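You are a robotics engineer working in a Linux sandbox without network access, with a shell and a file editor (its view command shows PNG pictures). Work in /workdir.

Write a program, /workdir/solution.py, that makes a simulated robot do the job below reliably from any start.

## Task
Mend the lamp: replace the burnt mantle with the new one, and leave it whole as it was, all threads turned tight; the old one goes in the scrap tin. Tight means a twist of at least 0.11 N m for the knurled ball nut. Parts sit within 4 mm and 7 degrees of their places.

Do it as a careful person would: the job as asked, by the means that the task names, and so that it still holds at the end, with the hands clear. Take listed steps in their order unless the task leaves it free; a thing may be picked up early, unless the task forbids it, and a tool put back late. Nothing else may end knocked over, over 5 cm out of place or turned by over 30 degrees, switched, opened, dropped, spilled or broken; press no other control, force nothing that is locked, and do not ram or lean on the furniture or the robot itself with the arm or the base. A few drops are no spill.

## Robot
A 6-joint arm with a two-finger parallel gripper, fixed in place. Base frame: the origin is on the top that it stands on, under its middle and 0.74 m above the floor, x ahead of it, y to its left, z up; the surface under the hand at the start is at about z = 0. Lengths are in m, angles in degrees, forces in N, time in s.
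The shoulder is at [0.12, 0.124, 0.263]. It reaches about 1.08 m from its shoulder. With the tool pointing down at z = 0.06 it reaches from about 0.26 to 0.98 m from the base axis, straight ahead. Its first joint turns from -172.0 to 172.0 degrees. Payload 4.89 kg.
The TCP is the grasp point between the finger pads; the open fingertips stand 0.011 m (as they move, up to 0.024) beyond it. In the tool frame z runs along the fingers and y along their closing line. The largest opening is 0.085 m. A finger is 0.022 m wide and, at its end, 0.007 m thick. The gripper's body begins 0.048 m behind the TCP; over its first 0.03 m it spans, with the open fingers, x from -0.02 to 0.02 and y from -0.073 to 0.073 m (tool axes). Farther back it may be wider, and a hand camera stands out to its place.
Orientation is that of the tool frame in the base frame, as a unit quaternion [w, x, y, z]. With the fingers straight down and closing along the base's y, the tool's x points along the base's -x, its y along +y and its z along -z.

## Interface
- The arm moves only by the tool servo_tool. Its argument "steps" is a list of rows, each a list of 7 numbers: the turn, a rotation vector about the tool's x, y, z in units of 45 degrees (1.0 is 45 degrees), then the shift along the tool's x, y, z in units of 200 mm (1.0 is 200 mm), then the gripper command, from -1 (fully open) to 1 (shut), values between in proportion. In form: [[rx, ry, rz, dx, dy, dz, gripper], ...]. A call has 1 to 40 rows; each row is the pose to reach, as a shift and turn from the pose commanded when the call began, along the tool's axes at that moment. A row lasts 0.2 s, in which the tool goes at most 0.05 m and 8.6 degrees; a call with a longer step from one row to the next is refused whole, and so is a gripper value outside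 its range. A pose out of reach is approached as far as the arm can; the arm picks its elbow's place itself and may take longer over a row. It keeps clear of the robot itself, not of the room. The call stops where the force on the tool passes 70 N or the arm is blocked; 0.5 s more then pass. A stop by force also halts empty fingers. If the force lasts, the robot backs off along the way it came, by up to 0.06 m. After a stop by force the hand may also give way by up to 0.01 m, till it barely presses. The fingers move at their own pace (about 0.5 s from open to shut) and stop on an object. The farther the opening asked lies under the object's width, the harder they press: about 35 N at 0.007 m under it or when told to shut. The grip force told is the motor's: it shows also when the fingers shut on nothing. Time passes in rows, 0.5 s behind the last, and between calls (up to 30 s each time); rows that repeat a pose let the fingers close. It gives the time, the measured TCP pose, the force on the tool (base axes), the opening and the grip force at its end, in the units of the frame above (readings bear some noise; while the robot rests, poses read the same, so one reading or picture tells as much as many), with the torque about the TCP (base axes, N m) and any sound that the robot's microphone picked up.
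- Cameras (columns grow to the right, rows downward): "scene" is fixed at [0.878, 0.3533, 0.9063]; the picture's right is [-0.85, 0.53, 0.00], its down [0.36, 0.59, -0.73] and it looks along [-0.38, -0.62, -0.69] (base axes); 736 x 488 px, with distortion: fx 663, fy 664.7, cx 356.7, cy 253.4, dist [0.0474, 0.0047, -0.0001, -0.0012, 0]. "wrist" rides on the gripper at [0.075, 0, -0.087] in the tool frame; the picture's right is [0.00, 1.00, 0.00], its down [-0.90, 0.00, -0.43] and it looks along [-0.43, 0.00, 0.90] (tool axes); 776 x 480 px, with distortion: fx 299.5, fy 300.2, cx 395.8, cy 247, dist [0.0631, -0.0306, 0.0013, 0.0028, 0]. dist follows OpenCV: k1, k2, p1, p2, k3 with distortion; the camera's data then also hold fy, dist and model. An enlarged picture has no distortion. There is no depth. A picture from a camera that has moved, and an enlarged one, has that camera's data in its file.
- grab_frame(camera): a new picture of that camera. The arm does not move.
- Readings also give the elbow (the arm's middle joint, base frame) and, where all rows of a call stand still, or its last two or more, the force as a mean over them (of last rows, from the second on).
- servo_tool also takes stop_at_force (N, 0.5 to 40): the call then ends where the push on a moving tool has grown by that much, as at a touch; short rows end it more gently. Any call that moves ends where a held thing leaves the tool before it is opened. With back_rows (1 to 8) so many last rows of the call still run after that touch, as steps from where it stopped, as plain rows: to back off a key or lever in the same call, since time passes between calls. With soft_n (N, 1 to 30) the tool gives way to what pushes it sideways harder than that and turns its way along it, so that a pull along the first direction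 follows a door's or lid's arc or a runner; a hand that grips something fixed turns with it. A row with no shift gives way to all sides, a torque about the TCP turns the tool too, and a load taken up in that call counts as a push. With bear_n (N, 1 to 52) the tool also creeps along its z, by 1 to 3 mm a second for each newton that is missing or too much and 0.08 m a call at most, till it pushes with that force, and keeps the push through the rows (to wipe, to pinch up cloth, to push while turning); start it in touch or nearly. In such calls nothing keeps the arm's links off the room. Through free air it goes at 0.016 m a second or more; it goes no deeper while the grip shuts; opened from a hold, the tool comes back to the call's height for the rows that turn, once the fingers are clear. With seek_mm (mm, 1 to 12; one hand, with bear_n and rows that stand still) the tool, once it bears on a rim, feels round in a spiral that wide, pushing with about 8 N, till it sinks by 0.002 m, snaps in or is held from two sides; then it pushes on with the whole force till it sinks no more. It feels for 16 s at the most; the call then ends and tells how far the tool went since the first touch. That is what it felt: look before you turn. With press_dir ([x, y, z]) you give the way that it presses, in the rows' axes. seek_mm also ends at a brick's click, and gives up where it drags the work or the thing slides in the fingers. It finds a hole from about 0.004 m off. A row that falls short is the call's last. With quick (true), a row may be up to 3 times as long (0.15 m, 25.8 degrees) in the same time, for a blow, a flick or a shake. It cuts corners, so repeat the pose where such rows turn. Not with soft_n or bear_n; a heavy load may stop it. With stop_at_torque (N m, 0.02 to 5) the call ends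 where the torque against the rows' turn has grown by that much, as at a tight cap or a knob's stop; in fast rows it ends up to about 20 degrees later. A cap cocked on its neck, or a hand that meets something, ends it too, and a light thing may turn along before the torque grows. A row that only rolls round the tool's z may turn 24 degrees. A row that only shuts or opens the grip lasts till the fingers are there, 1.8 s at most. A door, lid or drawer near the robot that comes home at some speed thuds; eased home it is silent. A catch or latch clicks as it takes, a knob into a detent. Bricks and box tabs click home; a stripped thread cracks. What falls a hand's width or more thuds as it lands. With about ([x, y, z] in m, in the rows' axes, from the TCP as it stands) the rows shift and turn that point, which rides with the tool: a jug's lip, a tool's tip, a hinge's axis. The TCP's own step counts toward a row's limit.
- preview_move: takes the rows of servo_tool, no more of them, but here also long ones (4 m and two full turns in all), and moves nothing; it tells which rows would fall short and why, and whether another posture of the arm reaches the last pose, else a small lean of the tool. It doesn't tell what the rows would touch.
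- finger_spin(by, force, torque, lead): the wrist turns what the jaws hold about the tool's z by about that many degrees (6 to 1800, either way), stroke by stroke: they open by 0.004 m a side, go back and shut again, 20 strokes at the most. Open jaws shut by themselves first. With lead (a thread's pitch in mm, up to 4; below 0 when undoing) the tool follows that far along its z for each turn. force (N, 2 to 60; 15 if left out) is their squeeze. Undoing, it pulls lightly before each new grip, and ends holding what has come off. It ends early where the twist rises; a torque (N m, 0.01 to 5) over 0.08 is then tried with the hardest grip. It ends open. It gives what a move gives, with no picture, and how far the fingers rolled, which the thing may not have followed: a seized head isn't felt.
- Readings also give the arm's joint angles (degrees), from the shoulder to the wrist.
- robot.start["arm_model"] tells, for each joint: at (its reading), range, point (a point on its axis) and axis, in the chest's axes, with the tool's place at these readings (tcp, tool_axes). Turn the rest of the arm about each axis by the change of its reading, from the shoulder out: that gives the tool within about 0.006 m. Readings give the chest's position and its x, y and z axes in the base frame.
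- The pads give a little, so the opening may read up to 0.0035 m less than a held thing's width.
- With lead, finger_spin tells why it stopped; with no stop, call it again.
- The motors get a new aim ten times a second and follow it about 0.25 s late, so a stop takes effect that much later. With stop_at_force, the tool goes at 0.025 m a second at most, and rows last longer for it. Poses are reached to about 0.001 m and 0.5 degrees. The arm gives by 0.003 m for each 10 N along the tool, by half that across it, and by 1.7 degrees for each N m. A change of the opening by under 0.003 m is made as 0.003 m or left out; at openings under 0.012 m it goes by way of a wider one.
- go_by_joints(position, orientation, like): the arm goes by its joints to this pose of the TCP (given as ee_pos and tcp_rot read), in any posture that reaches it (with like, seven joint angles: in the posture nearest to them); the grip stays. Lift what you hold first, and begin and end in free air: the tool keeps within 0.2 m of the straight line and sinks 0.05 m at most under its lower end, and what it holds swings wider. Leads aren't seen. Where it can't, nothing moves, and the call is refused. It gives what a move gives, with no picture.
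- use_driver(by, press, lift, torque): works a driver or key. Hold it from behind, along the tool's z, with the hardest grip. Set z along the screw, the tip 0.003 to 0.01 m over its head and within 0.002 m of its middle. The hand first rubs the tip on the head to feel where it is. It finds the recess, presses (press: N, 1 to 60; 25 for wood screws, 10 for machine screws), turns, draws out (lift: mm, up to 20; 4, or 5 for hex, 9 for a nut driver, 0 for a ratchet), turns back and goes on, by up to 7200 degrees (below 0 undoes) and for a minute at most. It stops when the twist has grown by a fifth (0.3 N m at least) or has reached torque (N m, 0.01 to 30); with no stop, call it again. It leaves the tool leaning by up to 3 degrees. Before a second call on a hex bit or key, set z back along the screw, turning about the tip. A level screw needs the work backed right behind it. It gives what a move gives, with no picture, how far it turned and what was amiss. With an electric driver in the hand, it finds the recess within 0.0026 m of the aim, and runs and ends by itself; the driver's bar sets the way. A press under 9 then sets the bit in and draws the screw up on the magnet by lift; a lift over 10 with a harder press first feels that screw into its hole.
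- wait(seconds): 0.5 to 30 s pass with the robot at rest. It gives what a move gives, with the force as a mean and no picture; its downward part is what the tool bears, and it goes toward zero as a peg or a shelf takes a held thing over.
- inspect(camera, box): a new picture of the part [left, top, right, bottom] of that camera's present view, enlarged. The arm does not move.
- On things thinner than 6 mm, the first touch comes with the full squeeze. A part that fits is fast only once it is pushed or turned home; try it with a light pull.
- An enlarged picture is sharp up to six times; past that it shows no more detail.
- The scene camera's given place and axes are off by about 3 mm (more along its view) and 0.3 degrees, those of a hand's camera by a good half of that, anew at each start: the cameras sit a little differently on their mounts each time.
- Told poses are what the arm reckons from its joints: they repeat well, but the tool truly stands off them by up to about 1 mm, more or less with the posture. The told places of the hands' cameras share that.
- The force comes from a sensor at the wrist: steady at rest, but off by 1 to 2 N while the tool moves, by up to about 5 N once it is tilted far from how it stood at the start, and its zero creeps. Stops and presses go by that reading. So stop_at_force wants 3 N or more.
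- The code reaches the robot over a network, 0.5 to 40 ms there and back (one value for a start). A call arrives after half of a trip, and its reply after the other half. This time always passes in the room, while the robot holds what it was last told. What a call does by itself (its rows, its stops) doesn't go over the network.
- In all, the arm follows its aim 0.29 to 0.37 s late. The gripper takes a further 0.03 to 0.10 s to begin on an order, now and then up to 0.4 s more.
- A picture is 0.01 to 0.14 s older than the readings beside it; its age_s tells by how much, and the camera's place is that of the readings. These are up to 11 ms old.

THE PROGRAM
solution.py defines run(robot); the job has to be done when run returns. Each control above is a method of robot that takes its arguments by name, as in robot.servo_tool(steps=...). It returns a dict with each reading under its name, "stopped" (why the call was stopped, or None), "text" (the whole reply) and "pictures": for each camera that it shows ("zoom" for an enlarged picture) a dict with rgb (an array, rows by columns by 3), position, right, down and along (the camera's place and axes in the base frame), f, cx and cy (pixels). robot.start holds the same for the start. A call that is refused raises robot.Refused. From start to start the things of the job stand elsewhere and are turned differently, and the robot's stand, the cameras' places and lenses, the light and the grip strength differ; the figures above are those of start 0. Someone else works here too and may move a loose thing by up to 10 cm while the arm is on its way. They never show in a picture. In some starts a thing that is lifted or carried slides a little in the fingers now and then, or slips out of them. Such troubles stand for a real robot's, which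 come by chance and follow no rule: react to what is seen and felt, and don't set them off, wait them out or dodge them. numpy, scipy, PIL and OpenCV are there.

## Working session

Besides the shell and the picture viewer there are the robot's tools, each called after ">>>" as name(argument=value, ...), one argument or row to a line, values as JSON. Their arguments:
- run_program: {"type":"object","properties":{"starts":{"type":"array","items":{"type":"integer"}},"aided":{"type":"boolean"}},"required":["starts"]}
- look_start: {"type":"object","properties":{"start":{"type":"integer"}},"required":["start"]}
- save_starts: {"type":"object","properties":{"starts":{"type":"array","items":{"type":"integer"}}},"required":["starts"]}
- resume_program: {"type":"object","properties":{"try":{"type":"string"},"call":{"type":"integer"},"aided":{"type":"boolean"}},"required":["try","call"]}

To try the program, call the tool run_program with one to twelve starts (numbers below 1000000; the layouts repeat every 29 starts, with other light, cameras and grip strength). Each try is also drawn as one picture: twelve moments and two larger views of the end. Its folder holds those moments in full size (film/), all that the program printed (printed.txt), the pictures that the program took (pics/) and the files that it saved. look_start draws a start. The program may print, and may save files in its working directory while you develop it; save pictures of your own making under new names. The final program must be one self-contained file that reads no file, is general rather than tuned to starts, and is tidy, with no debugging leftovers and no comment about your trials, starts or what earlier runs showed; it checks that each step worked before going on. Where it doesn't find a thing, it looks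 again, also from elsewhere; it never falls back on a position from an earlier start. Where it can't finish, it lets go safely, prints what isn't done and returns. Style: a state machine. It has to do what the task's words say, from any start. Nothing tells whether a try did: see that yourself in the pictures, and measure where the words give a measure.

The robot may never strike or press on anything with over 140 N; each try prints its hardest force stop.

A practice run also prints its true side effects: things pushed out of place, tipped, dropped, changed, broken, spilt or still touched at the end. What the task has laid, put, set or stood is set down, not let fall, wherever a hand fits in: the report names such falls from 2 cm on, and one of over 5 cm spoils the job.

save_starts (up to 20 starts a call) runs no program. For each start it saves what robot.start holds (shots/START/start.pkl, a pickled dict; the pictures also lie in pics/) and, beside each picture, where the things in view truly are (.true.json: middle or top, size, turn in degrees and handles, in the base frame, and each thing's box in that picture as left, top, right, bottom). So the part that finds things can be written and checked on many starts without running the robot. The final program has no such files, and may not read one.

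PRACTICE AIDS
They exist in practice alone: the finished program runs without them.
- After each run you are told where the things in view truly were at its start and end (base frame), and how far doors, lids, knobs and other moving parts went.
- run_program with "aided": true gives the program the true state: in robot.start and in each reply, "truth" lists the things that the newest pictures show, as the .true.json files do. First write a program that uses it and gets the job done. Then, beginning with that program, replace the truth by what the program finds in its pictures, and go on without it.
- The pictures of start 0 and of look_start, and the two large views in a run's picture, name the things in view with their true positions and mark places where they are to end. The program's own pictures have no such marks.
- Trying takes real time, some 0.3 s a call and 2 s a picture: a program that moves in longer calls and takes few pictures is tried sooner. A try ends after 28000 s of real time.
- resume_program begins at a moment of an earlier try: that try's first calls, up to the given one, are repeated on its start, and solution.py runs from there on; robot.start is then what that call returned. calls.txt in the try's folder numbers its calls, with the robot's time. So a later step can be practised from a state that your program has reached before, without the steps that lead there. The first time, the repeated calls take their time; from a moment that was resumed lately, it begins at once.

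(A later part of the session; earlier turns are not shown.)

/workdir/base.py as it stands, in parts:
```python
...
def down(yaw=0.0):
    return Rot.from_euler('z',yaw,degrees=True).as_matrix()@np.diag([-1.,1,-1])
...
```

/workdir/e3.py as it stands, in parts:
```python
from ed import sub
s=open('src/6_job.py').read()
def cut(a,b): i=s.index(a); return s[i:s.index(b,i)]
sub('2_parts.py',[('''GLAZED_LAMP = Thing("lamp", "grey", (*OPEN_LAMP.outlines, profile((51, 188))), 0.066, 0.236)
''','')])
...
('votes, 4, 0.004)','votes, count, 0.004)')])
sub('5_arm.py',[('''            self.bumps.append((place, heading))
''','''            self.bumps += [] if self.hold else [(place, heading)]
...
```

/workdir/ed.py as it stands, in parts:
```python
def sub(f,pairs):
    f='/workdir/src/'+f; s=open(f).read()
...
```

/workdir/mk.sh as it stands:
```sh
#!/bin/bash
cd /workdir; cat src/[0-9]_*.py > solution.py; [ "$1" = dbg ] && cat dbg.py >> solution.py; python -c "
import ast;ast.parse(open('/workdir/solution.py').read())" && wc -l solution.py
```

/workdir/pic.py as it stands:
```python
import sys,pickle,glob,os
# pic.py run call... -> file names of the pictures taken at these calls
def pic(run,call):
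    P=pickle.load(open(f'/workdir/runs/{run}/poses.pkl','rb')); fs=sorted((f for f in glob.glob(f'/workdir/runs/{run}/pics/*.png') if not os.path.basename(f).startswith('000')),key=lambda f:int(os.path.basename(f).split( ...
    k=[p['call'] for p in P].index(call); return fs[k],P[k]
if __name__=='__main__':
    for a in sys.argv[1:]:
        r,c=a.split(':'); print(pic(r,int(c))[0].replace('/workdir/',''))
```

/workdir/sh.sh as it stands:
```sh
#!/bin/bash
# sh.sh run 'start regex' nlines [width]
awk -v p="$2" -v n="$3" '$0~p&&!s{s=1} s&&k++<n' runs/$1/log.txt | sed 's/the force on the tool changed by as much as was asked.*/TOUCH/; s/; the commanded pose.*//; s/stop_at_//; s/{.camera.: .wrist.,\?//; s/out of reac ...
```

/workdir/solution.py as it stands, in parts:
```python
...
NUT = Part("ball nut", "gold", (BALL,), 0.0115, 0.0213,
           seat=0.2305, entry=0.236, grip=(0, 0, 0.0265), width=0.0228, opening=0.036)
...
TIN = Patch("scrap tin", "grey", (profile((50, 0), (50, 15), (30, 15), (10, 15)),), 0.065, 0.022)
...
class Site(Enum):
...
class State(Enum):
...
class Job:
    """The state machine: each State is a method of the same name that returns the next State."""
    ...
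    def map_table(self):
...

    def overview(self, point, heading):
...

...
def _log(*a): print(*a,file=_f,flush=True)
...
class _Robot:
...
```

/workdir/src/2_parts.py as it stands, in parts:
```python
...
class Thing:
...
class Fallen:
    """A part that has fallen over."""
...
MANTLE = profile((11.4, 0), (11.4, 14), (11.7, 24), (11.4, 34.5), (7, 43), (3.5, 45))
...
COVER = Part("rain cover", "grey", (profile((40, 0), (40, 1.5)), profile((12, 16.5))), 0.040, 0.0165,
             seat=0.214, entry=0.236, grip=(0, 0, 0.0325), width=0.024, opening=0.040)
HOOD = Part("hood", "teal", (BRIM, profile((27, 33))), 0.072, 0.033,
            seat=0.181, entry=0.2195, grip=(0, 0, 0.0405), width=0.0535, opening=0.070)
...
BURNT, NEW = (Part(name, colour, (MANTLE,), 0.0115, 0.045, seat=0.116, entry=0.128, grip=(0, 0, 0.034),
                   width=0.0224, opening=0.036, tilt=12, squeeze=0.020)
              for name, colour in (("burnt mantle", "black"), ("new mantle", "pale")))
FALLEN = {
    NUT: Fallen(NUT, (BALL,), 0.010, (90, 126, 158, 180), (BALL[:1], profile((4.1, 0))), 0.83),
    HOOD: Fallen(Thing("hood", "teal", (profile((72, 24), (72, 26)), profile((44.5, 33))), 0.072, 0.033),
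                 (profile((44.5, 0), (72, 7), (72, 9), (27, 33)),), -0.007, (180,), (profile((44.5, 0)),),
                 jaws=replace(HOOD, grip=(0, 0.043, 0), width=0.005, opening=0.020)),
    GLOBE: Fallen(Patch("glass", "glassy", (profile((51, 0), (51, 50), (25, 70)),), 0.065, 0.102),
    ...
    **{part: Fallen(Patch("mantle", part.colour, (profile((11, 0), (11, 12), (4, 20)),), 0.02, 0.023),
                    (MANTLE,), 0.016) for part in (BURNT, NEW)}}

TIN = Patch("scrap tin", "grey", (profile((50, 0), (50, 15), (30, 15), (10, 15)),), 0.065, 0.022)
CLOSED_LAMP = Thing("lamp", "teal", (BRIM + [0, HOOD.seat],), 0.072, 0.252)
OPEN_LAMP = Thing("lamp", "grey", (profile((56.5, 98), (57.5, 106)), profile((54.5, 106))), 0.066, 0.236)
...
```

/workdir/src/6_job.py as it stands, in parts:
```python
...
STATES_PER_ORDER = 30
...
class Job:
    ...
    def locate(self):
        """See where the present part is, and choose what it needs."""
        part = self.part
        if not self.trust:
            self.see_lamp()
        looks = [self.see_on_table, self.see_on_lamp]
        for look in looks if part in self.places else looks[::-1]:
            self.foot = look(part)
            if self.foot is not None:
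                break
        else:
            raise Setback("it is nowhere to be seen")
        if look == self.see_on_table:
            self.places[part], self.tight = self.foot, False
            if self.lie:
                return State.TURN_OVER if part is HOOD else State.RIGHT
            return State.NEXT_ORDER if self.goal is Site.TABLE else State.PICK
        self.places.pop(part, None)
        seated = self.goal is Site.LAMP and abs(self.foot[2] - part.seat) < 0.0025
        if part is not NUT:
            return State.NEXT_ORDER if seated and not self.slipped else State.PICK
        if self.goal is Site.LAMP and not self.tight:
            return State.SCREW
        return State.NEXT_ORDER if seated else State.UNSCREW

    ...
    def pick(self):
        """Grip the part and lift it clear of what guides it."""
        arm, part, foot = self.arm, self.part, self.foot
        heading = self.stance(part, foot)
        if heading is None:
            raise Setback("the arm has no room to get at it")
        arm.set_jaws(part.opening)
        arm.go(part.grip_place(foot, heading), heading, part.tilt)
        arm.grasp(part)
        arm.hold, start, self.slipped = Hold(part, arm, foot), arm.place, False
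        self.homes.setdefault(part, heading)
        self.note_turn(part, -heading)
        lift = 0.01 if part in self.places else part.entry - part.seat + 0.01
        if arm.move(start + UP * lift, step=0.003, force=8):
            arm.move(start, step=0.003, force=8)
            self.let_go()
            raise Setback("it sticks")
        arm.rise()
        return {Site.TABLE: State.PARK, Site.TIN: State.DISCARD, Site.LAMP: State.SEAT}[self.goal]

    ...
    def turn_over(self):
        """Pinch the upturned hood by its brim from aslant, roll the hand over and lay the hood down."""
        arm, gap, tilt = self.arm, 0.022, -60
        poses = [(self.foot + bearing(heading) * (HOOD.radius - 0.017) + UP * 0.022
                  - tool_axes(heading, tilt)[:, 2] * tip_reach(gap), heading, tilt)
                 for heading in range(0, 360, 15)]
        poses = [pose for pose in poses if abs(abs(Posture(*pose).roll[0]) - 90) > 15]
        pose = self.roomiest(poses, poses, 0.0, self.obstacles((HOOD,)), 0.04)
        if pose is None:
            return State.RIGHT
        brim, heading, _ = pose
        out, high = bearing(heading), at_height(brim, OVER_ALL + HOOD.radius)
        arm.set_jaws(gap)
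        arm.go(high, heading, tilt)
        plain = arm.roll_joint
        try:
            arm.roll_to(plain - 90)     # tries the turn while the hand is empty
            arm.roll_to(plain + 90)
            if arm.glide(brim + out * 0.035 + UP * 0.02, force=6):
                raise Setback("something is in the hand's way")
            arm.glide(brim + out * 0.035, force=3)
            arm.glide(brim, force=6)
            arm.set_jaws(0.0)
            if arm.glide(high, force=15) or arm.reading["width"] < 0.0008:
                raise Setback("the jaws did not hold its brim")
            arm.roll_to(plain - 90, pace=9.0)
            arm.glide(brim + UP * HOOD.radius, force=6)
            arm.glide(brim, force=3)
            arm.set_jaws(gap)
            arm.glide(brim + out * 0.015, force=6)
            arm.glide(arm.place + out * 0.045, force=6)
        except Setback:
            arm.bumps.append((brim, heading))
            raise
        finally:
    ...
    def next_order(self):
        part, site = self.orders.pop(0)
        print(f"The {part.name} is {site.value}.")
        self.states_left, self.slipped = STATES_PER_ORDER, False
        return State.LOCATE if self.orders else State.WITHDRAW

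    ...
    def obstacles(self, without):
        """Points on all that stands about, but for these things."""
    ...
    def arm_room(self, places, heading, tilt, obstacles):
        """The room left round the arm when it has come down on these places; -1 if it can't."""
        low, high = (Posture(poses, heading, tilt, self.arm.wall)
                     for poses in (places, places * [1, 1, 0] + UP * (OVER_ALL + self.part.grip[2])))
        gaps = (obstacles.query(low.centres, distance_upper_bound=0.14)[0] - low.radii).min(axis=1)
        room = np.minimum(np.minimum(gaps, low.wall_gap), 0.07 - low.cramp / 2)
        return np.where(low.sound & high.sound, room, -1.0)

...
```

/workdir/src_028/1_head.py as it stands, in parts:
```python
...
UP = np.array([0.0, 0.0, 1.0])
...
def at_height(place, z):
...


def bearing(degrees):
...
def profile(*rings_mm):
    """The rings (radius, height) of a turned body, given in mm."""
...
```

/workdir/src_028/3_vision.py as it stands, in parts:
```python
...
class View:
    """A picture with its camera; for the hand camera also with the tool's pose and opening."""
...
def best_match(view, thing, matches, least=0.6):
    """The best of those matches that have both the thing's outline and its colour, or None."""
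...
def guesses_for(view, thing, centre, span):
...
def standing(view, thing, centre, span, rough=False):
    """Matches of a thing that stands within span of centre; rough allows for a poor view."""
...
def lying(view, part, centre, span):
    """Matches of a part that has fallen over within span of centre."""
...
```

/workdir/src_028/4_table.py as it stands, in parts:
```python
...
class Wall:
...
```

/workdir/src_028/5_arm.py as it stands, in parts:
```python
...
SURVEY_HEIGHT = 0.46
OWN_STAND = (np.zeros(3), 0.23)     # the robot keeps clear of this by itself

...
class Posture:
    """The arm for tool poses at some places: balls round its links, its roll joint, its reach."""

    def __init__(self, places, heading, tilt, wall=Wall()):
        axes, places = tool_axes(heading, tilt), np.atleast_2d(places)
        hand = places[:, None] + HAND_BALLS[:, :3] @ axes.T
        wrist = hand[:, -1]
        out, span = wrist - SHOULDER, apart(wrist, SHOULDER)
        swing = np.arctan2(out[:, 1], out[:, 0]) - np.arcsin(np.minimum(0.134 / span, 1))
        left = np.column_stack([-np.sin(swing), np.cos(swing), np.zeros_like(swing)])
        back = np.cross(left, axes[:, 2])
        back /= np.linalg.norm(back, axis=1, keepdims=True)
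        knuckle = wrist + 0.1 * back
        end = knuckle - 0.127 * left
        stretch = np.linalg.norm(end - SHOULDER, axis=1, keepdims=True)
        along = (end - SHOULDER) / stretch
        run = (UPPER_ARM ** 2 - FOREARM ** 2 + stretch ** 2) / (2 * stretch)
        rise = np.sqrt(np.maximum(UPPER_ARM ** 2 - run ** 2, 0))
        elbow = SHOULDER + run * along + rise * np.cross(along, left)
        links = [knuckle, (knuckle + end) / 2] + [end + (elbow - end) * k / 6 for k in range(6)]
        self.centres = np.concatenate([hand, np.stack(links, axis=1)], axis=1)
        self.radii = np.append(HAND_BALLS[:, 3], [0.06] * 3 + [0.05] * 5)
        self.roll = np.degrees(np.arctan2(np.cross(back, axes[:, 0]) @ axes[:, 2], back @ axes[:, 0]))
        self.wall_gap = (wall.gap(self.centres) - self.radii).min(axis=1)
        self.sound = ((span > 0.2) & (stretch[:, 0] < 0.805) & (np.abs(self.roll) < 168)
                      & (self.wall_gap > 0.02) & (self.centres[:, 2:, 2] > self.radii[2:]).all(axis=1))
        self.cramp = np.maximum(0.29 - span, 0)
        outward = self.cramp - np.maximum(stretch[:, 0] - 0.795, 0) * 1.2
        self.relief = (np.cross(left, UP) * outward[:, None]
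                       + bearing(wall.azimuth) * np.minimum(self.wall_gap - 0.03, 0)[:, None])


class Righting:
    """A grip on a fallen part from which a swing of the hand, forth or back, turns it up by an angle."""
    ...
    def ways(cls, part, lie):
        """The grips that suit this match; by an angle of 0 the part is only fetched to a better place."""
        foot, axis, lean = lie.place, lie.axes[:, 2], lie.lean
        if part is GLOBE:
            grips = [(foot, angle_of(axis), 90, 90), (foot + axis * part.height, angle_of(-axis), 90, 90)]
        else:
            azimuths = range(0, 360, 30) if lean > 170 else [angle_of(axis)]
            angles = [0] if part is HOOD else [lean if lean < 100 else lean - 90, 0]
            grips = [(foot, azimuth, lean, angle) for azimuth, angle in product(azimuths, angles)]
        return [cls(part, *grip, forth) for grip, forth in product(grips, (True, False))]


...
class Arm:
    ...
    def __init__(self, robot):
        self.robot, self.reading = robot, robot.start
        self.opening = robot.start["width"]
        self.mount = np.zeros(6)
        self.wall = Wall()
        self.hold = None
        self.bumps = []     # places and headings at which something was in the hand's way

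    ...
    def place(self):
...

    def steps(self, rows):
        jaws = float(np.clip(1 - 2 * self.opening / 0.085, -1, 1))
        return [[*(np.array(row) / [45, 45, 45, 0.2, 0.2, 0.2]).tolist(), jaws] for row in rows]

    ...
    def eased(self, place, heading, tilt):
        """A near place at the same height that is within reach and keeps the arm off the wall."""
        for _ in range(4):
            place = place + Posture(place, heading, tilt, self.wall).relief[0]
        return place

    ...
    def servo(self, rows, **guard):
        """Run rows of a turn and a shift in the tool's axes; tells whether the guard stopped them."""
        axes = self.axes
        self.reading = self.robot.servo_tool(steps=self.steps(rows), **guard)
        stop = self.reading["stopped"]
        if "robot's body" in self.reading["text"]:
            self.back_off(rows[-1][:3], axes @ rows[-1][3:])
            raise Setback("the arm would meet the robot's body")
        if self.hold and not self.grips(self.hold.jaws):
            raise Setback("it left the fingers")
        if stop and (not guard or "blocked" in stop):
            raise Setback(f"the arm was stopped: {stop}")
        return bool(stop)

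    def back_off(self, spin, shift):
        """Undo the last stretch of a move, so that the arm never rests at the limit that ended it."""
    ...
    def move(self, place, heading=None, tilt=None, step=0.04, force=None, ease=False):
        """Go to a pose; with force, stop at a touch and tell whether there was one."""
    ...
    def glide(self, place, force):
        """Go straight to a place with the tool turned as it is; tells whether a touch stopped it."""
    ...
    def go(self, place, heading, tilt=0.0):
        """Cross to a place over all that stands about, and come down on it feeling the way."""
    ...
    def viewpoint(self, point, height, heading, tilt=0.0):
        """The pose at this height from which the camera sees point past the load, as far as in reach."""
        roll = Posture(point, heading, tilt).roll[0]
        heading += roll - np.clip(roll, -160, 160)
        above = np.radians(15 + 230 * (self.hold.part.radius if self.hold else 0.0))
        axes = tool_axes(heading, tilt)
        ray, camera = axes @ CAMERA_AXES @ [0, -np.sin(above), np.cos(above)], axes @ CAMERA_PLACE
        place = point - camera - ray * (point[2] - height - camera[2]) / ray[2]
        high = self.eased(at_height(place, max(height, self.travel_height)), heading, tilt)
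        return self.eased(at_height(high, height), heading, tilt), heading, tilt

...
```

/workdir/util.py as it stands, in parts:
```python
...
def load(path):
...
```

```bash
cd /workdir && python mont.py /tmp/m.png 2 700 $(python pic.py 029_start109:81 029_start109:85 029_start109:94 029_start109:80); sed -n '1,/^def spot/p' src/3_vision.py
```

```text
# ---------------------------------------------------------------- seeing

CAMERA_PLACE = np.array([0.0752, 0.0, -0.0877])
CAMERA_AXES = turn([0.0, np.radians(-25.5), 0.0]) @ np.array([[0, -1, 0], [1, 0, 0], [0, 0, 1]])
WOOD = np.array([165.0, 135.0, 100.0])


class View:
    """A picture with its camera; for the hand camera also with the tool's pose and opening."""

    def __init__(self, picture, tcp=None, opening=None, mount=np.zeros(6)):
        self.rgb = cv2.GaussianBlur(picture["rgb"].astype(np.float32), (0, 0), 0.8)
        self.focal = np.array([picture["f"], picture.get("fy", picture["f"])])
        self.middle = np.array([picture["cx"], picture["cy"]])
        self.dist = np.array(picture.get("dist", np.zeros(5)), float)
        self.place = np.array(picture["position"], float)
        self.axes = np.stack([picture["right"], picture["down"], picture["along"]], axis=1)
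        self.hidden = np.zeros(self.rgb.shape[:2], np.uint8)
        if tcp is not None:
            self.tcp, self.tool = np.array(tcp, float), self.axes @ CAMERA_AXES.T
            self.remount(mount)
            self.hide_fingers(opening)

    def remount(self, mount):
        """Apply the camera's shift and turn on its mount, given in the tool's axes."""
        self.place = self.tcp + self.tool @ (CAMERA_PLACE + mount[:3])
        self.axes = self.tool @ turn(mount[3:]) @ CAMERA_AXES

    def hide_fingers(self, opening):
        inner, tip = opening / 2 - 0.0005, tip_reach(opening)
        slices = [(0.012, inner, inner + 0.010, tip),
                  (0.013, inner, inner + 0.019, tip - 0.030),
                  (0.017, inner, inner + 0.040, tip - 0.047),
                  (0.022, 0.0, 0.076, -0.070)]
        for side in (-1, 1):
            for pair in zip(slices, slices[1:]):
                corners = [(x, side * y, z) for half, near, far, z in pair
                           for x in (-half, half) for y in (near, far)]
                self.hide(self.tcp + np.array(corners) @ self.tool.T)

    def hide(self, points, margin=1):
        hull = cv2.convexHull(self.project(points).astype(np.int32))
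        cv2.fillConvexPoly(self.hidden, hull, 1)
        cv2.polylines(self.hidden, [hull], True, 1, 2 * margin)

    @cached_property
    def colours(self):
        return Colours(self.rgb)

    def project(self, points):
        local = (np.asarray(points) - self.place) @ self.axes
        depth = np.maximum(local[..., 2], 1e-6)
        x, y = local[..., 0] / depth, local[..., 1] / depth
        k1, k2, p1, p2, _ = self.dist
        r2 = np.minimum(x * x + y * y, 2.8)
        scale = 1 + k1 * r2 + k2 * r2 * r2
        bent = [x * scale + 2 * p1 * x * y + p2 * (r2 + 2 * x * x),
                y * scale + 2 * p2 * x * y + p1 * (r2 + 2 * y * y)]
        return np.clip(np.stack(bent, axis=-1) * self.focal + self.middle, -5000, 5000)

    def sees(self, pixels):
        rows, columns = self.hidden.shape
        inside = ((pixels >= 2) & (pixels <= [columns - 3, rows - 3])).all(axis=-1)
        return inside & (self.pick(self.hidden, pixels) == 0)

    @staticmethod
    def pick(image, pixels):
        column = np.clip(np.rint(pixels[..., 0]).astype(int), 0, image.shape[1] - 1)
        row = np.clip(np.rint(pixels[..., 1]).astype(int), 0, image.shape[0] - 1)
        return image[row, column]

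    def share(self, colour, points):
        """The share of the visible ones of these points (last axis but one) that have this colour."""
        pixels = self.project(points)
        seen = self.sees(pixels)
        hits = (self.pick(getattr(self.colours, colour), pixels) & seen).sum(axis=-1)
        return hits / np.maximum(seen.sum(axis=-1), 0.3 * seen.shape[-1])

    def pixels_per_m(self, point):
        return self.focal[0] / max((point - self.place) @ self.axes[:, 2], 0.02)


class Colours:
    """Masks of a view's pixels by colour, judged against the wood that shows in it."""

    def __init__(self, rgb):
        rgb = cv2.GaussianBlur(rgb, (0, 0), 0.8) + 4.0
        red, green, blue = np.moveaxis(rgb, -1, 0)
        woody = (red > 1.25 * blue) & (red < 2.3 * blue) & (red > 1.06 * green) & (green > 60)
        wood = np.median(rgb[woody], axis=0) if woody.mean() > 0.03 else WOOD
        warmth = np.log(red / blue) / np.log(wood[0] / wood[2])
        greenness = np.log(green / red * wood[0] / wood[1])
        self.light = green / wood[1]
        self.teal = (green > 1.25 * red) & (blue > 1.25 * red)
        self.gold = (warmth > 1.9) & (greenness < 0.08)
        self.wood = (warmth > 0.55) & (greenness < 0.12) & (self.light > 0.4) & ~self.gold
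        self.grey = ~(self.teal | self.gold | self.wood)
        self.black = self.grey & (self.light < 0.48)
        self.pale = self.grey & (self.light > 0.6)
        self.clear = ~self.teal
        self.glassy = (greenness > 0.05) & (greenness < 0.16) & (self.light > 0.5)


@dataclass
class Match:
    place: np.ndarray       # of the thing's foot
    axes: np.ndarray
    support: float          # share of its visible outline that lies on edges
    points: np.ndarray      # those outline points, in its own frame
    normals: np.ndarray
    edges: np.ndarray       # the pixels of their edges

    @property
    def lean(self):
        return float(np.degrees(np.arccos(np.clip(self.axes[2, 2], -1, 1))))


def trace(view, rings, place, axes, count):
    """Points round the outline of a turned body, in its own frame, and the normals in the view."""
    points = np.concatenate([RING * radius + UP * z for radius, z in rings])
    pixels = view.project(place + points @ axes.T)
    loop = cv2.convexHull(pixels.astype(np.float32), returnPoints=False)[:, 0]
    loop = np.append(loop, loop[0])
    sides = np.diff(pixels[loop], axis=0)
    lengths = np.linalg.norm(sides, axis=1) + 1e-9
    ends = np.cumsum(lengths)
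    along = (np.arange(count) + 0.5) / count * ends[-1]
    k = np.searchsorted(ends, along)
    back = ((ends[k] - along) / lengths[k])[:, None]
    normals = sides[k][:, ::-1] * [1, -1] / lengths[k, None]
    return points[loop[k]] * back + points[loop[k + 1]] * (1 - back), normals


def trace_all(view, outlines, place, axes, count):
    traces = [trace(view, rings, place, axes, count) for rings in outlines]
    return np.concatenate([t[0] for t in traces]), np.concatenate([t[1] for t in traces])


def find_edges(view, pixels, normals, reach):
    """The offset along each normal of the best edge within reach pixels, and its strength."""
    offsets = np.arange(-reach - 1.5, reach + 1.6, 0.5)
    line = (pixels[:, None] + offsets[None, :, None] * normals[:, None]).astype(np.float32)
    along = normals[:, None, ::-1].astype(np.float32) * np.float32([1.5, -1.5])
    colour = sum(cv2.remap(view.rgb, line + k * along, None, cv2.INTER_LINEAR) for k in (-1, 0, 1))
    slope = np.linalg.norm(colour[:, 4:] - colour[:, :-4], axis=-1) / 6
    offsets = offsets[2:-2]
    peak = np.zeros_like(slope)
    inner = slope[:, 1:-1]
    peak[:, 1:-1] = inner * ((inner >= slope[:, :-2]) & (inner >= slope[:, 2:]))
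    best = np.argmax(np.sqrt(peak) * np.exp(-0.5 * (offsets / reach) ** 2), axis=1)
    best, rows = np.clip(best, 1, len(offsets) - 2), np.arange(len(best))
    before, here, after = (slope[rows, best + k] for k in (-1, 0, 1))
    fine = 0.25 * (after - before) / np.maximum(2 * here - before - after, 1e-3)
    return offsets[best] + np.clip(fine, -0.5, 0.5), peak[rows, best]


def fit(view, outlines, place, axes=np.eye(3), reach=0.003, shift=(0.01, 0.01, 0.0003), lean=(0, 0)):
    """Lay a turned body's outlines on the view's edges, starting within reach of its place.

    shift (along its axes) and lean (about its x and y) tell how far it may be from that pose.
    """
    spread = np.array([*shift, *np.radians(lean)])
    pose = np.zeros(5)
    scale = view.pixels_per_m(place + axes[:, 2] * outlines[0][-1][1])
    tight = max(1.5, 0.0005 * scale)

    def posed(pose):
        values = pose * spread
        return place + axes @ values[:3], axes @ turn([values[3], values[4], 0.0])

    def pixels_of(points, pose):
        foot, frame = posed(pose)
        return view.project(foot + points @ frame.T)

    for span in np.geomspace(max(reach * scale, 2 * tight), 1.5 * tight, 6):
        points, normals = trace_all(view, outlines, *posed(pose), 120)
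        pixels = pixels_of(points, pose)
        offsets, strength = find_edges(view, pixels, normals, span)
        visible = view.sees(pixels)
        found = visible & (strength > 1.5)
        edges = pixels + normals * offsets[:, None]
        slopes = np.stack([((pixels_of(points, pose + 1e-3 * step) - pixels) * normals).sum(1) / 1e-3
                           for step in np.eye(5)], axis=1)
        change = np.zeros(5)
        for _ in range(8):
            miss = offsets - slopes @ change
            weight = found / (1 + (miss / (0.25 * span)) ** 2) ** 2 / tight ** 2
            change = np.linalg.solve(slopes.T @ (slopes * weight[:, None]) + np.eye(5),
                                     slopes.T @ (weight * offsets) - pose)
        pose = pose + change
    good = found & (np.abs(offsets - slopes @ change) < 0.8 * tight)
    support = good.sum() / max(visible.sum(), 0.3 * len(visible))
    return Match(*posed(pose), support, points[good], normals[good], edges[good])


def grid_round(centre, span, step):
    ticks = np.arange(-span, span + step / 2, step)
    x, y = np.meshgrid(ticks, ticks, indexing="ij")
    return np.asarray(centre) + np.stack([x, y, np.zeros_like(x)], axis=-1)


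def peaks(places, scores, count, gap):
    """The places of the highest scores, at least gap apart."""
    places, scores, best = places.reshape(-1, 3), scores.ravel().copy(), []
    while len(best) < count and scores.max() > 0:
        best.append(places[np.argmax(scores)])
        scores[apart(places, best[-1]) < gap] = 0
    return best


def ring_guesses(view, thing, centre, span, count=4):
    """Places within span of centre at which the rings of a wide thing lie on edges."""
    step, votes = 0.001, 0.0
    for radius, z in (rings[-1] for rings in thing.outlines):
        size = int(round(radius / step)) + 3
        pixels = view.project(grid_round(centre + UP * z, span + size * step, step))
        level = cv2.remap(view.rgb, pixels.astype(np.float32), None, cv2.INTER_LINEAR)
        level = cv2.GaussianBlur(level, (0, 0), 0.8)
        dx, dy = np.gradient(level, axis=(0, 1))
        swirl = ((dx + 1j * dy) ** 2).sum(axis=-1)
        swirl = swirl / (np.abs(swirl) + 6.0) * view.sees(pixels)
        x, y = np.mgrid[-size:size + 1, -size:size + 1]
        band = np.exp(-0.5 * ((np.hypot(x, y) - radius / step) / 0.8) ** 2)
        kernel = band / band.sum() * np.exp(2j * np.arctan2(y, x))
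        vote = sum(cv2.filter2D(side(swirl).astype(np.float32), -1, side(kernel))
                   for side in (np.real, np.imag))
        votes = votes + vote[size:-size, size:-size]
    return peaks(grid_round(centre, span, step), votes, count, 0.004)


def colour_guesses(views, thing, centre, span):
    """Places within span of centre at which a patch of the thing's colour shows amid the table."""
    places = grid_round(centre, span, max(span / 120, 0.0015))
    feet, scores = places[..., None, :], 0.0
    surround = RING[::6] * (thing.radius + 0.022) + UP * thing.height / 2
    for view in views:
        patch = view.share(thing.colour, feet + thing.core)
        amid = 1 - view.share(thing.colour, feet + surround)
        scores = scores + patch * amid * (0.5 + 0.5 * view.share("wood", feet + surround))
        scores = scores - 0.5 * view.share("wood", feet + thing.core)
    scores = ndimage.gaussian_filter(scores, thing.radius / 6 / apart(places[0, 0], places[0, 1]))
    return peaks(places, scores - 0.3, 3, 2 * thing.radius)


def best_match(view, thing, matches, least=0.6):
    """The best of those matches that have both the thing's outline and its colour, or None."""
    sound = [match for match in matches if match.support > least
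             and view.share(thing.colour, match.place + thing.core @ match.axes.T) > 0.5]
    return max(sound, key=lambda match: len(match.points) * (2 - 1 / match.support), default=None)


def guesses_for(view, thing, centre, span):
    if thing.small or isinstance(thing, Patch):
        return colour_guesses([view], thing, centre, span)
    return ring_guesses(view, thing, centre, span)


def standing(view, thing, centre, span, rough=False):
    """Matches of a thing that stands within span of centre; rough allows for a poor view."""
    reaches = (0.003,) if thing.small else (0.0012, 0.0035) if rough else (0.0012,)
    return [fit(view, thing.outlines, guess, reach=reach, shift=(0.01, 0.01, 0.004 if rough else 0.0003))
            for guess, reach in product(guesses_for(view, thing, centre, span), reaches)]


def lying(view, part, centre, span):
    """Matches of a part that has fallen over within span of centre."""
    form, matches = FALLEN[part], []
    guesses = guesses_for(view, form.patch, centre, span)[:1]
    guesses += [centre] if guesses and apart(guesses[0], centre) > 0.004 else []
    poses = [(azimuth, lean) for lean in form.leans for azimuth in range(0, 360, 20 if lean < 180 else 360)]
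    for guess, (azimuth, lean) in product(guesses, poses):
        axes = leaning(azimuth, lean)
        foot = at_height(guess - axes[:, 2] * part.height / 2, form.foot_height(lean))
        shift, swing = np.where(np.abs(axes[2]) > 0.8, 0.0005, 0.01), (8 if lean < 180 else 1, 1)
        for outlines, reach in ((form.outlines[:1], part.height / 6),
                                (form.outlines + form.underside * (lean > 100), part.height / 20)):
            match = fit(view, outlines, foot, axes, reach, shift, swing)
            foot, axes = match.place, match.axes
        matches.append(match)
    return [match for match in matches if match.support > form.least]


def spot(view, thing, centre, span, rough=False):
```

View /tmp/m.png

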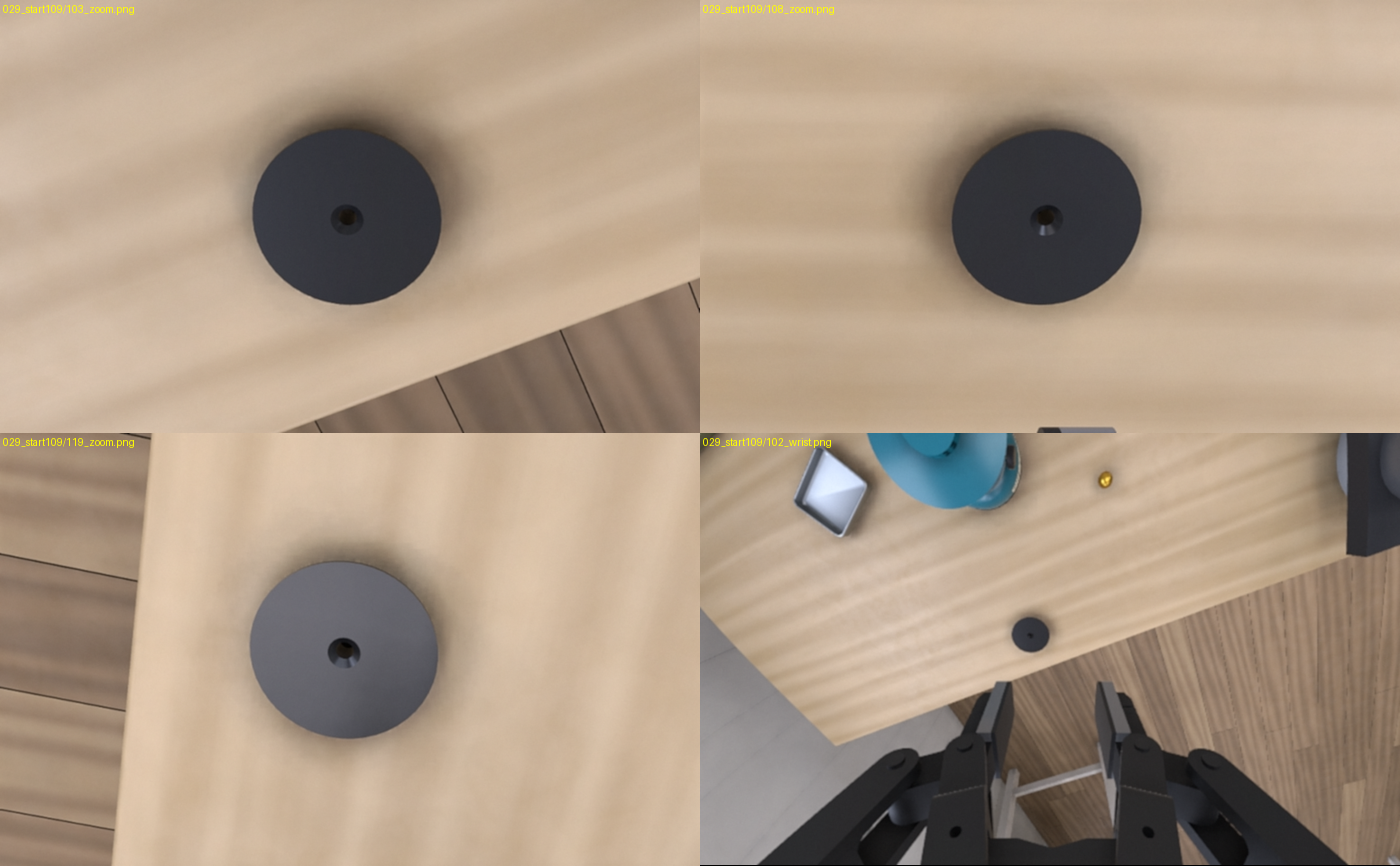

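```bash
cd /workdir && cp -r src src_029 && cat > e30.py <<'E'
from ed import sub
sub('2_parts.py',[
('''    HOOD: Fallen(Thing("hood",''','''    COVER: Fallen(Thing("cover", "grey", (profile((40, 15), (40, 16.5)),), 0.040, 0.0165),
                  (profile((40, 0), (40, 1.5), (12, 16.5)),), 0.0, (180,), (profile((6.8, 0)),),
                  jaws=replace(COVER, width=0.080, opening=0.085)),
    HOOD: Fallen(Thing("hood",'''),
('''                    (MANTLE,), 0.016) for part in (BURNT, NEW)}}
''','''                    (MANTLE,), 0.016) for part in (BURNT, NEW)}}
# Pinches on the brims of upturned parts: the opening, and how far in and how high the fingertips go.
PINCHES = {COVER: (0.016, 0.013, 0.015), HOOD: (0.022, 0.017, 0.022)}
''')])
sub('5_arm.py',[
('''OWN_STAND =''','''BERTH = 0.29        # the wrist is cramped nearer to the shoulder than this
OWN_STAND ='''),
('''def __init__(self, places, heading, tilt, wall=Wall()):''','''def __init__(self, places, heading, tilt, wall=Wall(), berth=BERTH):'''),
('''np.maximum(0.29 - span, 0)''','''np.maximum(berth - span, 0)'''),
('''        self.relief = (np.cross(left, UP) * outward[:, None]
''','''        self.relief = (out * [1, 1, 0] * (outward / span)[:, None]
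'''),
('''angles = [0] if part is HOOD else''','''angles = [0] if part in PINCHES else'''),
('''        self.wall = Wall()
        self.hold''','''        self.wall, self.berth = Wall(), BERTH
        self.hold'''),
('''    def steps(self, rows):''','''    def posture(self, places, heading, tilt):
        return Posture(places, heading, tilt, self.wall, self.berth)

    def steps(self, rows):'''),
('''place + Posture(place, heading, tilt, self.wall).relief[0]''','''place + self.posture(place, heading, tilt).relief[0]'''),
('''            self.back_off(rows[-1][:3], axes @ rows[-1][3:])
''','''            self.back_off(rows[-1][:3], axes @ rows[-1][3:])
            self.berth = min(self.berth + 0.05, 1.5 * BERTH)
'''),
('''        high = self.eased(at_height(place, max(height''','''        if tilt and self.posture(place, heading, tilt).cramp[0] > 0.03:
            return self.viewpoint(point, height, heading)
        high = self.eased(at_height(place, max(height'''),
])
sub('6_job.py',[
('''State.TURN_OVER if part is HOOD else''','''State.TURN_OVER if part in PINCHES else'''),
('''        if arm.move(start + UP * lift, step=0.003, force=8):''','''        if arm.move(start + UP * lift, step=0.003, force=8 + max(arm.reading["contact_force"][2], 0)):'''),
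('''        """Pinch the upturned hood by its brim from aslant, roll the hand over and lay the hood down."""
        arm, gap, tilt = self.arm, 0.022, -60
        poses = [(self.foot + bearing(heading) * (HOOD.radius - 0.017) + UP * 0.022
''','''        """Pinch an upturned part by its brim from aslant, roll the hand over and lay the part down."""
        arm, part, tilt = self.arm, self.part, -60
        gap, depth, height = PINCHES[part]
        poses = [(self.foot + bearing(heading) * (part.radius - depth) + UP * height
'''),
('''self.obstacles((HOOD,)), 0.04)''','''self.obstacles((part,)), 0.04)'''),
('''OVER_ALL + HOOD.radius)''','''OVER_ALL + part.radius)'''),
('''            arm.glide(brim + out * 0.035, force=3)
''','''            if arm.glide(brim + out * 0.035, force=3):
                brim = at_height(brim, arm.place[2] + 0.001)
'''),
('''brim + UP * HOOD.radius''','''brim + UP * part.radius'''),
('''        self.states_left, self.slipped = STATES_PER_ORDER, False
''','''        self.states_left, self.slipped, self.arm.berth = STATES_PER_ORDER, False, BERTH
'''),
('''        low, high = (Posture(poses, heading, tilt, self.arm.wall)''','''        low, high = (self.arm.posture(poses, heading, tilt)'''),
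])
E
python e30.py && cat > t32.py <<'E'
from t10 import *
from pic import pic
run='029_start109'
P=pickle.load(open(f'/workdir/runs/{run}/poses.pkl','rb'))
c=np.array([0.697,0.077,0])
for call in (80,81,84,85,93,94):
    f,p=pic(run,call); v=View(load(f),p['tcp'],p['width'],p['mount'])
    print(call,[np.round(g*1e3) for g in guesses_for(v,FALLEN[COVER].patch,np.array([.607,-.004,0]),0.4)][:2] if 'wrist' in f else '')
    ms=standing(v,COVER,c+[.005,0,0],.03)+lying(v,COVER,c+[.005,0,0],.03); m=best_match(v,COVER,ms)
    print([(round(x.support,2),round(x.lean)) for x in ms], m and (np.round(m.place*1e3,1),m.lean))
    if m: lie=m
for w in Righting.ways(COVER,lie)[:2]: print(w.pose, w.foot)
# upright covers must not be taken for upturned ones
import re
for run in ('029_start100','029_start102','029_start103','029_start104','029_start105'):
    L=open(f'runs/{run}/log.txt').read().split('\n')
    for i,l in enumerate(L):
        if l.startswith(' recognise rain cover'):
            call=int([x for x in L[i-3:i] if 'inspect' in x][-1].split()[0][1:]); g=np.array(eval(l.split('->')[1].split(']')[0]+']'))/1e3
            f,p=pic(run,call); v=View(load(f),p['tcp'],p['width'],p['mount'])
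            ms=standing(v,COVER,g,.03)+lying(v,COVER,g,.03); m=best_match(v,COVER,ms)
            print(run,[(round(x.support,2),round(x.lean)) for x in ms], m and m.lean)
E
OMP_NUM_THREADS=1 timeout 300 python t32.py; cat exp_flip.py | head -40
```

```text
80 [array([696.,  77.,   0.]), array([696.,  73.,   0.])]
[(np.float64(0.65), 0), (np.float64(0.65), 0), (np.float64(0.65), 0), (np.float64(0.65), 0), (np.float64(0.9), 179), (np.float64(0.9), 179)] (array([696.4,  77.1,  16.3]), 178.97980618446363)
81 
[(np.float64(0.22), 0), (np.float64(0.17), 0), (np.float64(0.16), 0), (np.float64(0.15), 0), (np.float64(1.0), 180)] (array([696.3,  78.6,  16.2]), 179.89309876373844)
84 [array([697.,  79.,   0.]), array([701.,  79.,   0.])]
[(np.float64(0.66), 0), (np.float64(0.66), 0), (np.float64(0.66), 0), (np.float64(0.66), 0), (np.float64(0.88), 179), (np.float64(0.88), 179)] (array([697.4,  77.9,  16.4]), 179.05807217797113)
85 
[(np.float64(0.27), 0), (np.float64(0.16), 0), (np.float64(0.16), 0), (np.float64(0.17), 0), (np.float64(0.98), 180), (np.float64(0.98), 180)] (array([698.7,  77.2,  16.2]), 179.6816298235611)
93 [array([698.,  76.,   0.]), array([702.,  76.,   0.])]
[(np.float64(0.6), 0), (np.float64(0.6), 0), (np.float64(0.6), 0), (np.float64(0.6), 0), (np.float64(0.83), 180), (np.float64(0.83), 180)] (array([698. ,  75.9,  16.5]), 179.81724603558112)
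94 
[(np.float64(0.2), 0), (np.float64(0.18), 0), (np.float64(0.19), 0), (np.float64(0.19), 0), (np.float64(0.98), 180)] (array([696.7,  75.3,  16.4]), 179.89865121458195)
(array([0.7 , 0.08, 0.02]), 0, -7.0) [ 0.7   0.08 -0.  ]
(array([0.7 , 0.08, 0.02]), 180, -7.0) [ 0.7   0.08 -0.  ]
029_start100 [(np.float64(0.9), 0), (np.float64(0.25), 0), (np.float64(0.26), 0), (np.float64(0.27), 0)] 0.0
029_start102 [(np.float64(0.95), 0), (np.float64(0.43), 0), (np.float64(0.33), 0), (np.float64(0.29), 0)] 0.0
029_start103 [(np.float64(0.92), 0), (np.float64(0.24), 0), (np.float64(0.25), 0), (np.float64(0.18), 0)] 0.0
029_start104 [(np.float64(0.9), 0), (np.float64(0.22), 0), (np.float64(0.24), 0), (np.float64(0.26), 0)] 0.0
029_start105 [(np.float64(0.96), 0), (np.float64(0.25), 0), (np.float64(0.22), 0), (np.float64(0.22), 0)] 0.0

# ---- practice only: resume with the hood lying upside down
def run(robot):
    r=_Robot(robot); r.start={**robot.start,"pictures":robot.grab_frame(camera="wrist")["pictures"]}; j=Job(r); arm=j.arm
    arm.mount=np.concatenate([np.array([-1.5,0.7,0.6])/1e3,np.radians([-0.27,-0.11,-0.61])])
    j.lamp=np.array([0.593,-0.232,0]); j.trust=1.0; j.peg=np.array([-0.0245,-0.001,0]); arm.opening=0.07
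    j.views=[j.overview(j.lamp+UP*0.15,h) for h in (70,-110)]; j.map_table()
    j.places={TIN:np.array([.811,-.233,0]),BURNT:np.array([.811,-.231,0]),COVER:np.array([.634,.047,0]),NUT:np.array([.522,-.071,0]),HOOD:np.array([.70,-.30,0])}
    j.slipped=j.upset=True; j.orders=[(HOOD,Site.LAMP)]; j.states_left=18
    j.find_lamp=lambda:State.LOCATE
    try: j.run()
    except Exception: _log(_tb.format_exc()); print(_tb.format_exc()[-700:])
```

```bash
cd /workdir && grep -n "mount\|parking" runs/029_start109/log.txt | cut -c1-260 | head -3; sed -n 72,75p runs/029_start109/calls.txt; cat > exp_cover.py <<'E'

# ---- practice only: resume with the cover lying upside down
def run(robot):
    r=_Robot(robot); r.start={**robot.start,"pictures":robot.grab_frame(camera="wrist")["pictures"]}; j=Job(r); arm=j.arm
    arm.mount=np.concatenate([np.array(MOUNT[0])/1e3,np.radians(MOUNT[1])])
    j.lamp=np.array([0.648,-0.224,0]); j.trust=1.0; arm.opening=0.04
    j.views=[j.overview(j.lamp+UP*0.15,h) for h in (70,-110)]; j.map_table()
    j.places={TIN:np.array([.894,-.277,0]),NEW:np.array([.444,-.263,0]),NUT:np.array([.467,-.124,0]),COVER:np.array([.607,-.004,0])}
    j.slipped=j.upset=True; j.orders=[(COVER,Site.TABLE),(COVER,Site.LAMP)]; j.states_left=14
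    j.find_lamp=lambda:State.LOCATE
    try: j.run()
    except Exception: _log(_tb.format_exc()); print(_tb.format_exc()[-700:])
E
python - <<'E'
import re
l=[x for x in open('/workdir/runs/029_start109/log.txt') if x.startswith(' mount')][0]
m=re.findall(r'\[[^\]]*\]',l)[:2]; open('/workdir/exp_cover.py','a').write(f'MOUNT=({m[0]},{m[1]})\n')
E
./mk.sh dbg && cat exp_cover.py >> solution.py && tail -2 solution.py
```

```text
28: mount [0.3, 0.5, 0.6] [-0.16, -0.24, -0.53] lamp [647.7, -224.3, 0.0] None Wall(azimuth=np.float64(2.5), distance=np.float64(1.2854149070150882)) {'new mantle': [441.5, -265.5, 0.0], 'scrap tin': [899.8, -279.3, 0.0]}
77: parking ball nut [467.7, -124.3, 0.0] 97 room 0.070
111: parking rain cover [607.7, -4.3, 0.0] 67 room 0.070
72 155.2 s servo_tool
73 157.5 s servo_tool
74 158.9 s servo_tool
75 160.8 s servo_tool
1718 solution.py
    except Exception: _log(_tb.format_exc()); print(_tb.format_exc()[-700:])
MOUNT=([0.3, 0.5, 0.6],[-0.16, -0.24, -0.53])
```

>>> resume_program(
  try="029_start109",
  call=74,
)

```text
start 109: the program ran to its end; ended at 326 s after 74 calls; force stops 0; side effects: none; picture: runs/030_start109/film.png
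truly, at the start (base frame, m): camp lamp base middle [0.648, -0.224, 0.118], turned -117.0 degrees; white mantle middle [0.659, -0.203, 0.139], turned -117.0 degrees; new mantle middle [0.444, -0.263, 0.023], turned -30.0 degrees; glass globe middle [0.648, -0.224, 0.143], turned -117.0 degrees; lamp hood middle [0.648, -0.224, 0.198], turned -117.0 degrees; rain cover middle [0.648, -0.224, 0.222], turned -117.0 degrees; knurled ball nut middle [0.648, -0.224, 0.242], turned -117.0 degrees; burnt mantle middle [0.637, -0.245, 0.139], turned -117.0 degrees; mantle scrap top [0.894, -0.277, 0.004], turned -154.0 degrees
truly, at the end (base frame, m): camp lamp base middle [0.648, -0.224, 0.118], turned -117.0 degrees; white mantle middle [0.659, -0.203, 0.139], turned -117.0 degrees; new mantle middle [0.444, -0.263, 0.023], turned -30.0 degrees; glass globe middle [0.648, -0.224, 0.143], turned -117.0 degrees; lamp hood middle [0.648, -0.224, 0.198], turned -117.0 degrees; rain cover middle [0.648, -0.224, 0.222], turned -86.0 degrees; knurled ball nut middle [0.467, -0.124, 0.011], turned -28.0 degrees; burnt mantle middle [0.637, -0.245, 0.139], turned -117.0 degrees; mantle scrap top [0.894, -0.277, 0.004], turned -154.0 degrees
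The rain cover is set aside.
The rain cover is fitted to the lamp.
The lamp is mended and the burnt mantle is in the scrap tin.
```

```bash
cd /workdir && ./sh.sh 030_start109 '== turn_over' 32 200
```

```text
== turn_over rain cover call 14 t 178.7 wall 250
 brims [(60, '0.027', ''), (75, '0.001', ''), (90, '0.020', ''), (120, '0.070', '*'), (135, '0.070', ''), (150, '0.070', ''), (195, '0.054', ''), (210, '0.042', ''), (225, '0.039', ''), (255, '-0.049'
   #16 t 180.3 n 2  [697.0, 73.6, 310.3] j6 104.3 F [0.0, 0.4, -0.7] Tz 0.0 w 0.016 0.0
   #17 t 184.2 n 16  [685.7, 95.8, 322.6] j6 -6.3 F [1.0, 3.9, 1.1] Tz 0.25 w 0.016 0.0
   #18 t 188.1 n 16  [673.8, 117.9, 334.6] j6 -113.7 F [0.8, -6.1, -0.8] Tz 0.28 w 0.016 0.1
   #19 t 189.2 n 2  [673.8, 117.9, 335.4] j6 -114.7 F [0.9, -6.0, -0.7] Tz 0.29 w 0.016 0.1
   #20 t 192.2 n 12  [674.5, 118.5, 334.6] j6 156.0 F [1.0, -6.0, -0.6] Tz 0.27 w 0.016 0.0
   #21 t 194.5 n 8  [674.2, 118.5, 335.1] j6 -24.6 F [1.1, -5.8, -0.8] Tz 0.25 w 0.016 0.0
   #22 t 207.1 n 40 {'force': 6} [656.8, 147.2, 47.0] j6 -18.5 F [1.1, -6.1, -0.5] Tz 0.27 w 0.016 0.0
   #23 t 209.1 n 7 {'force': 3} [656.7, 148.7, 26.3] j6 -18.2 F [0.9, -6.3, -0.3] Tz 0.28 w 0.016 0.0
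   #24 t 212.2 n 12 {'force': 6} [674.0, 118.2, 27.2] j6 -24.5 F [1.1, -6.0, -1.1] Tz 0.25 w 0.016 0.1
   #25 t 213.4 n 2  [674.3, 117.3, 30.9] j6 -25.4 F [1.9, -8.2, 6.9] Tz 0.24 w 0.0051 41.8
   #26 t 226.5 n 40 {'force': 15} [675.9, 114.6, 331.8] j6 -25.8 F [0.8, -6.0, -1.2] Tz 0.28 w 0.0035 40.3
   #27 t 231.3 n 21  [676.0, 114.1, 331.4] j6 155.3 F [1.2, -6.1, -0.9] Tz 0.25 w 0.0035 39.6
   #28 t 242.7 n 40 {'force': 6} [673.6, 117.7, 67.1] j6 155.9 F [1.1, -6.1, -1.3] Tz 0.27 w 0.0035 39.8
   #29 t 245.0 n 14 {'force': 3} [673.8, 118.5, 47.3] j6 156.0 F [1.2, -6.0, -0.4] Tz 0.28 w 0.0035 40.0 stopped in row 9: TOUCH
   #30 t 246.3 n 2  [673.8, 118.5, 47.2] j6 156.0 F [0.9, -6.1, -0.9] Tz 0.29 w 0.016 0.4
   #31 t 248.7 n 9 {'force': 6} [666.5, 131.0, 27.5] j6 158.4 F [0.9, -6.6, -0.7] Tz 0.32 w 0.016 0.0
   #32 t 252.4 n 15 {'force': 6} [643.9, 169.9, 27.3] j6 166.7 F [1.4, -6.1, 0.0] Tz 0.23 w 0.016 0.1
   #33 t 265.8 n 40 {'force': 15} [674.1, 117.2, 335.1] j6 155.7 F [0.6, -5.8, -0.7] Tz 0.29 w 0.016 0.0
   #34 t 268.8 n 12  [674.2, 117.2, 334.8] j6 -114.9 F [1.3, -6.6, -0.6] Tz 0.28 w 0.016 0.1
== locate rain cover call 34 t 268.8 wall 337
   #35 t 271.3 n 9  [710.9, 53.0, 460.2] j6 -127.2 F [0.1, 0.0, -0.5] Tz -0.02 w 0.016 0.1
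   #36 t 272.4 n 2  [711.3, 54.0, 460.2] j6 -127.6 F [-0.1, -0.1, 0.2] Tz -0.01 w 0.016 0.1
  #37 grab_frame } wall 347
  #38 inspect  'box': [306, 112, 485, 222]} wall 356
  match rain cover [(0.97, 1.0), (0.25, 1.0), (0.4, 1.0), (0.28, 1.0)]
  match rain cover [(0.97, 1.0), (0.25, 1.0), (0.4, 1.0), (0.28, 1.0)]
 recognise rain cover guess [695.8, 81.6, 0.0] -> [692.9, 84.3, 0.0] None None
 stance rain cover 120 turned 0.0 room 0.070
   #40 t 276.3 n 6  [670.2, 121.5, 308.8] j6 -121.5 F [-0.2, -0.2, -0.2] Tz 0.0 w 0.016 0.0
   #41 t 285.8 n 16 {'force': 6} [670.2, 121.7, 91.7] j6 -121.5 F [-0.3, -0.4, -0.6] Tz 0.01 w 0.016 0.1
```

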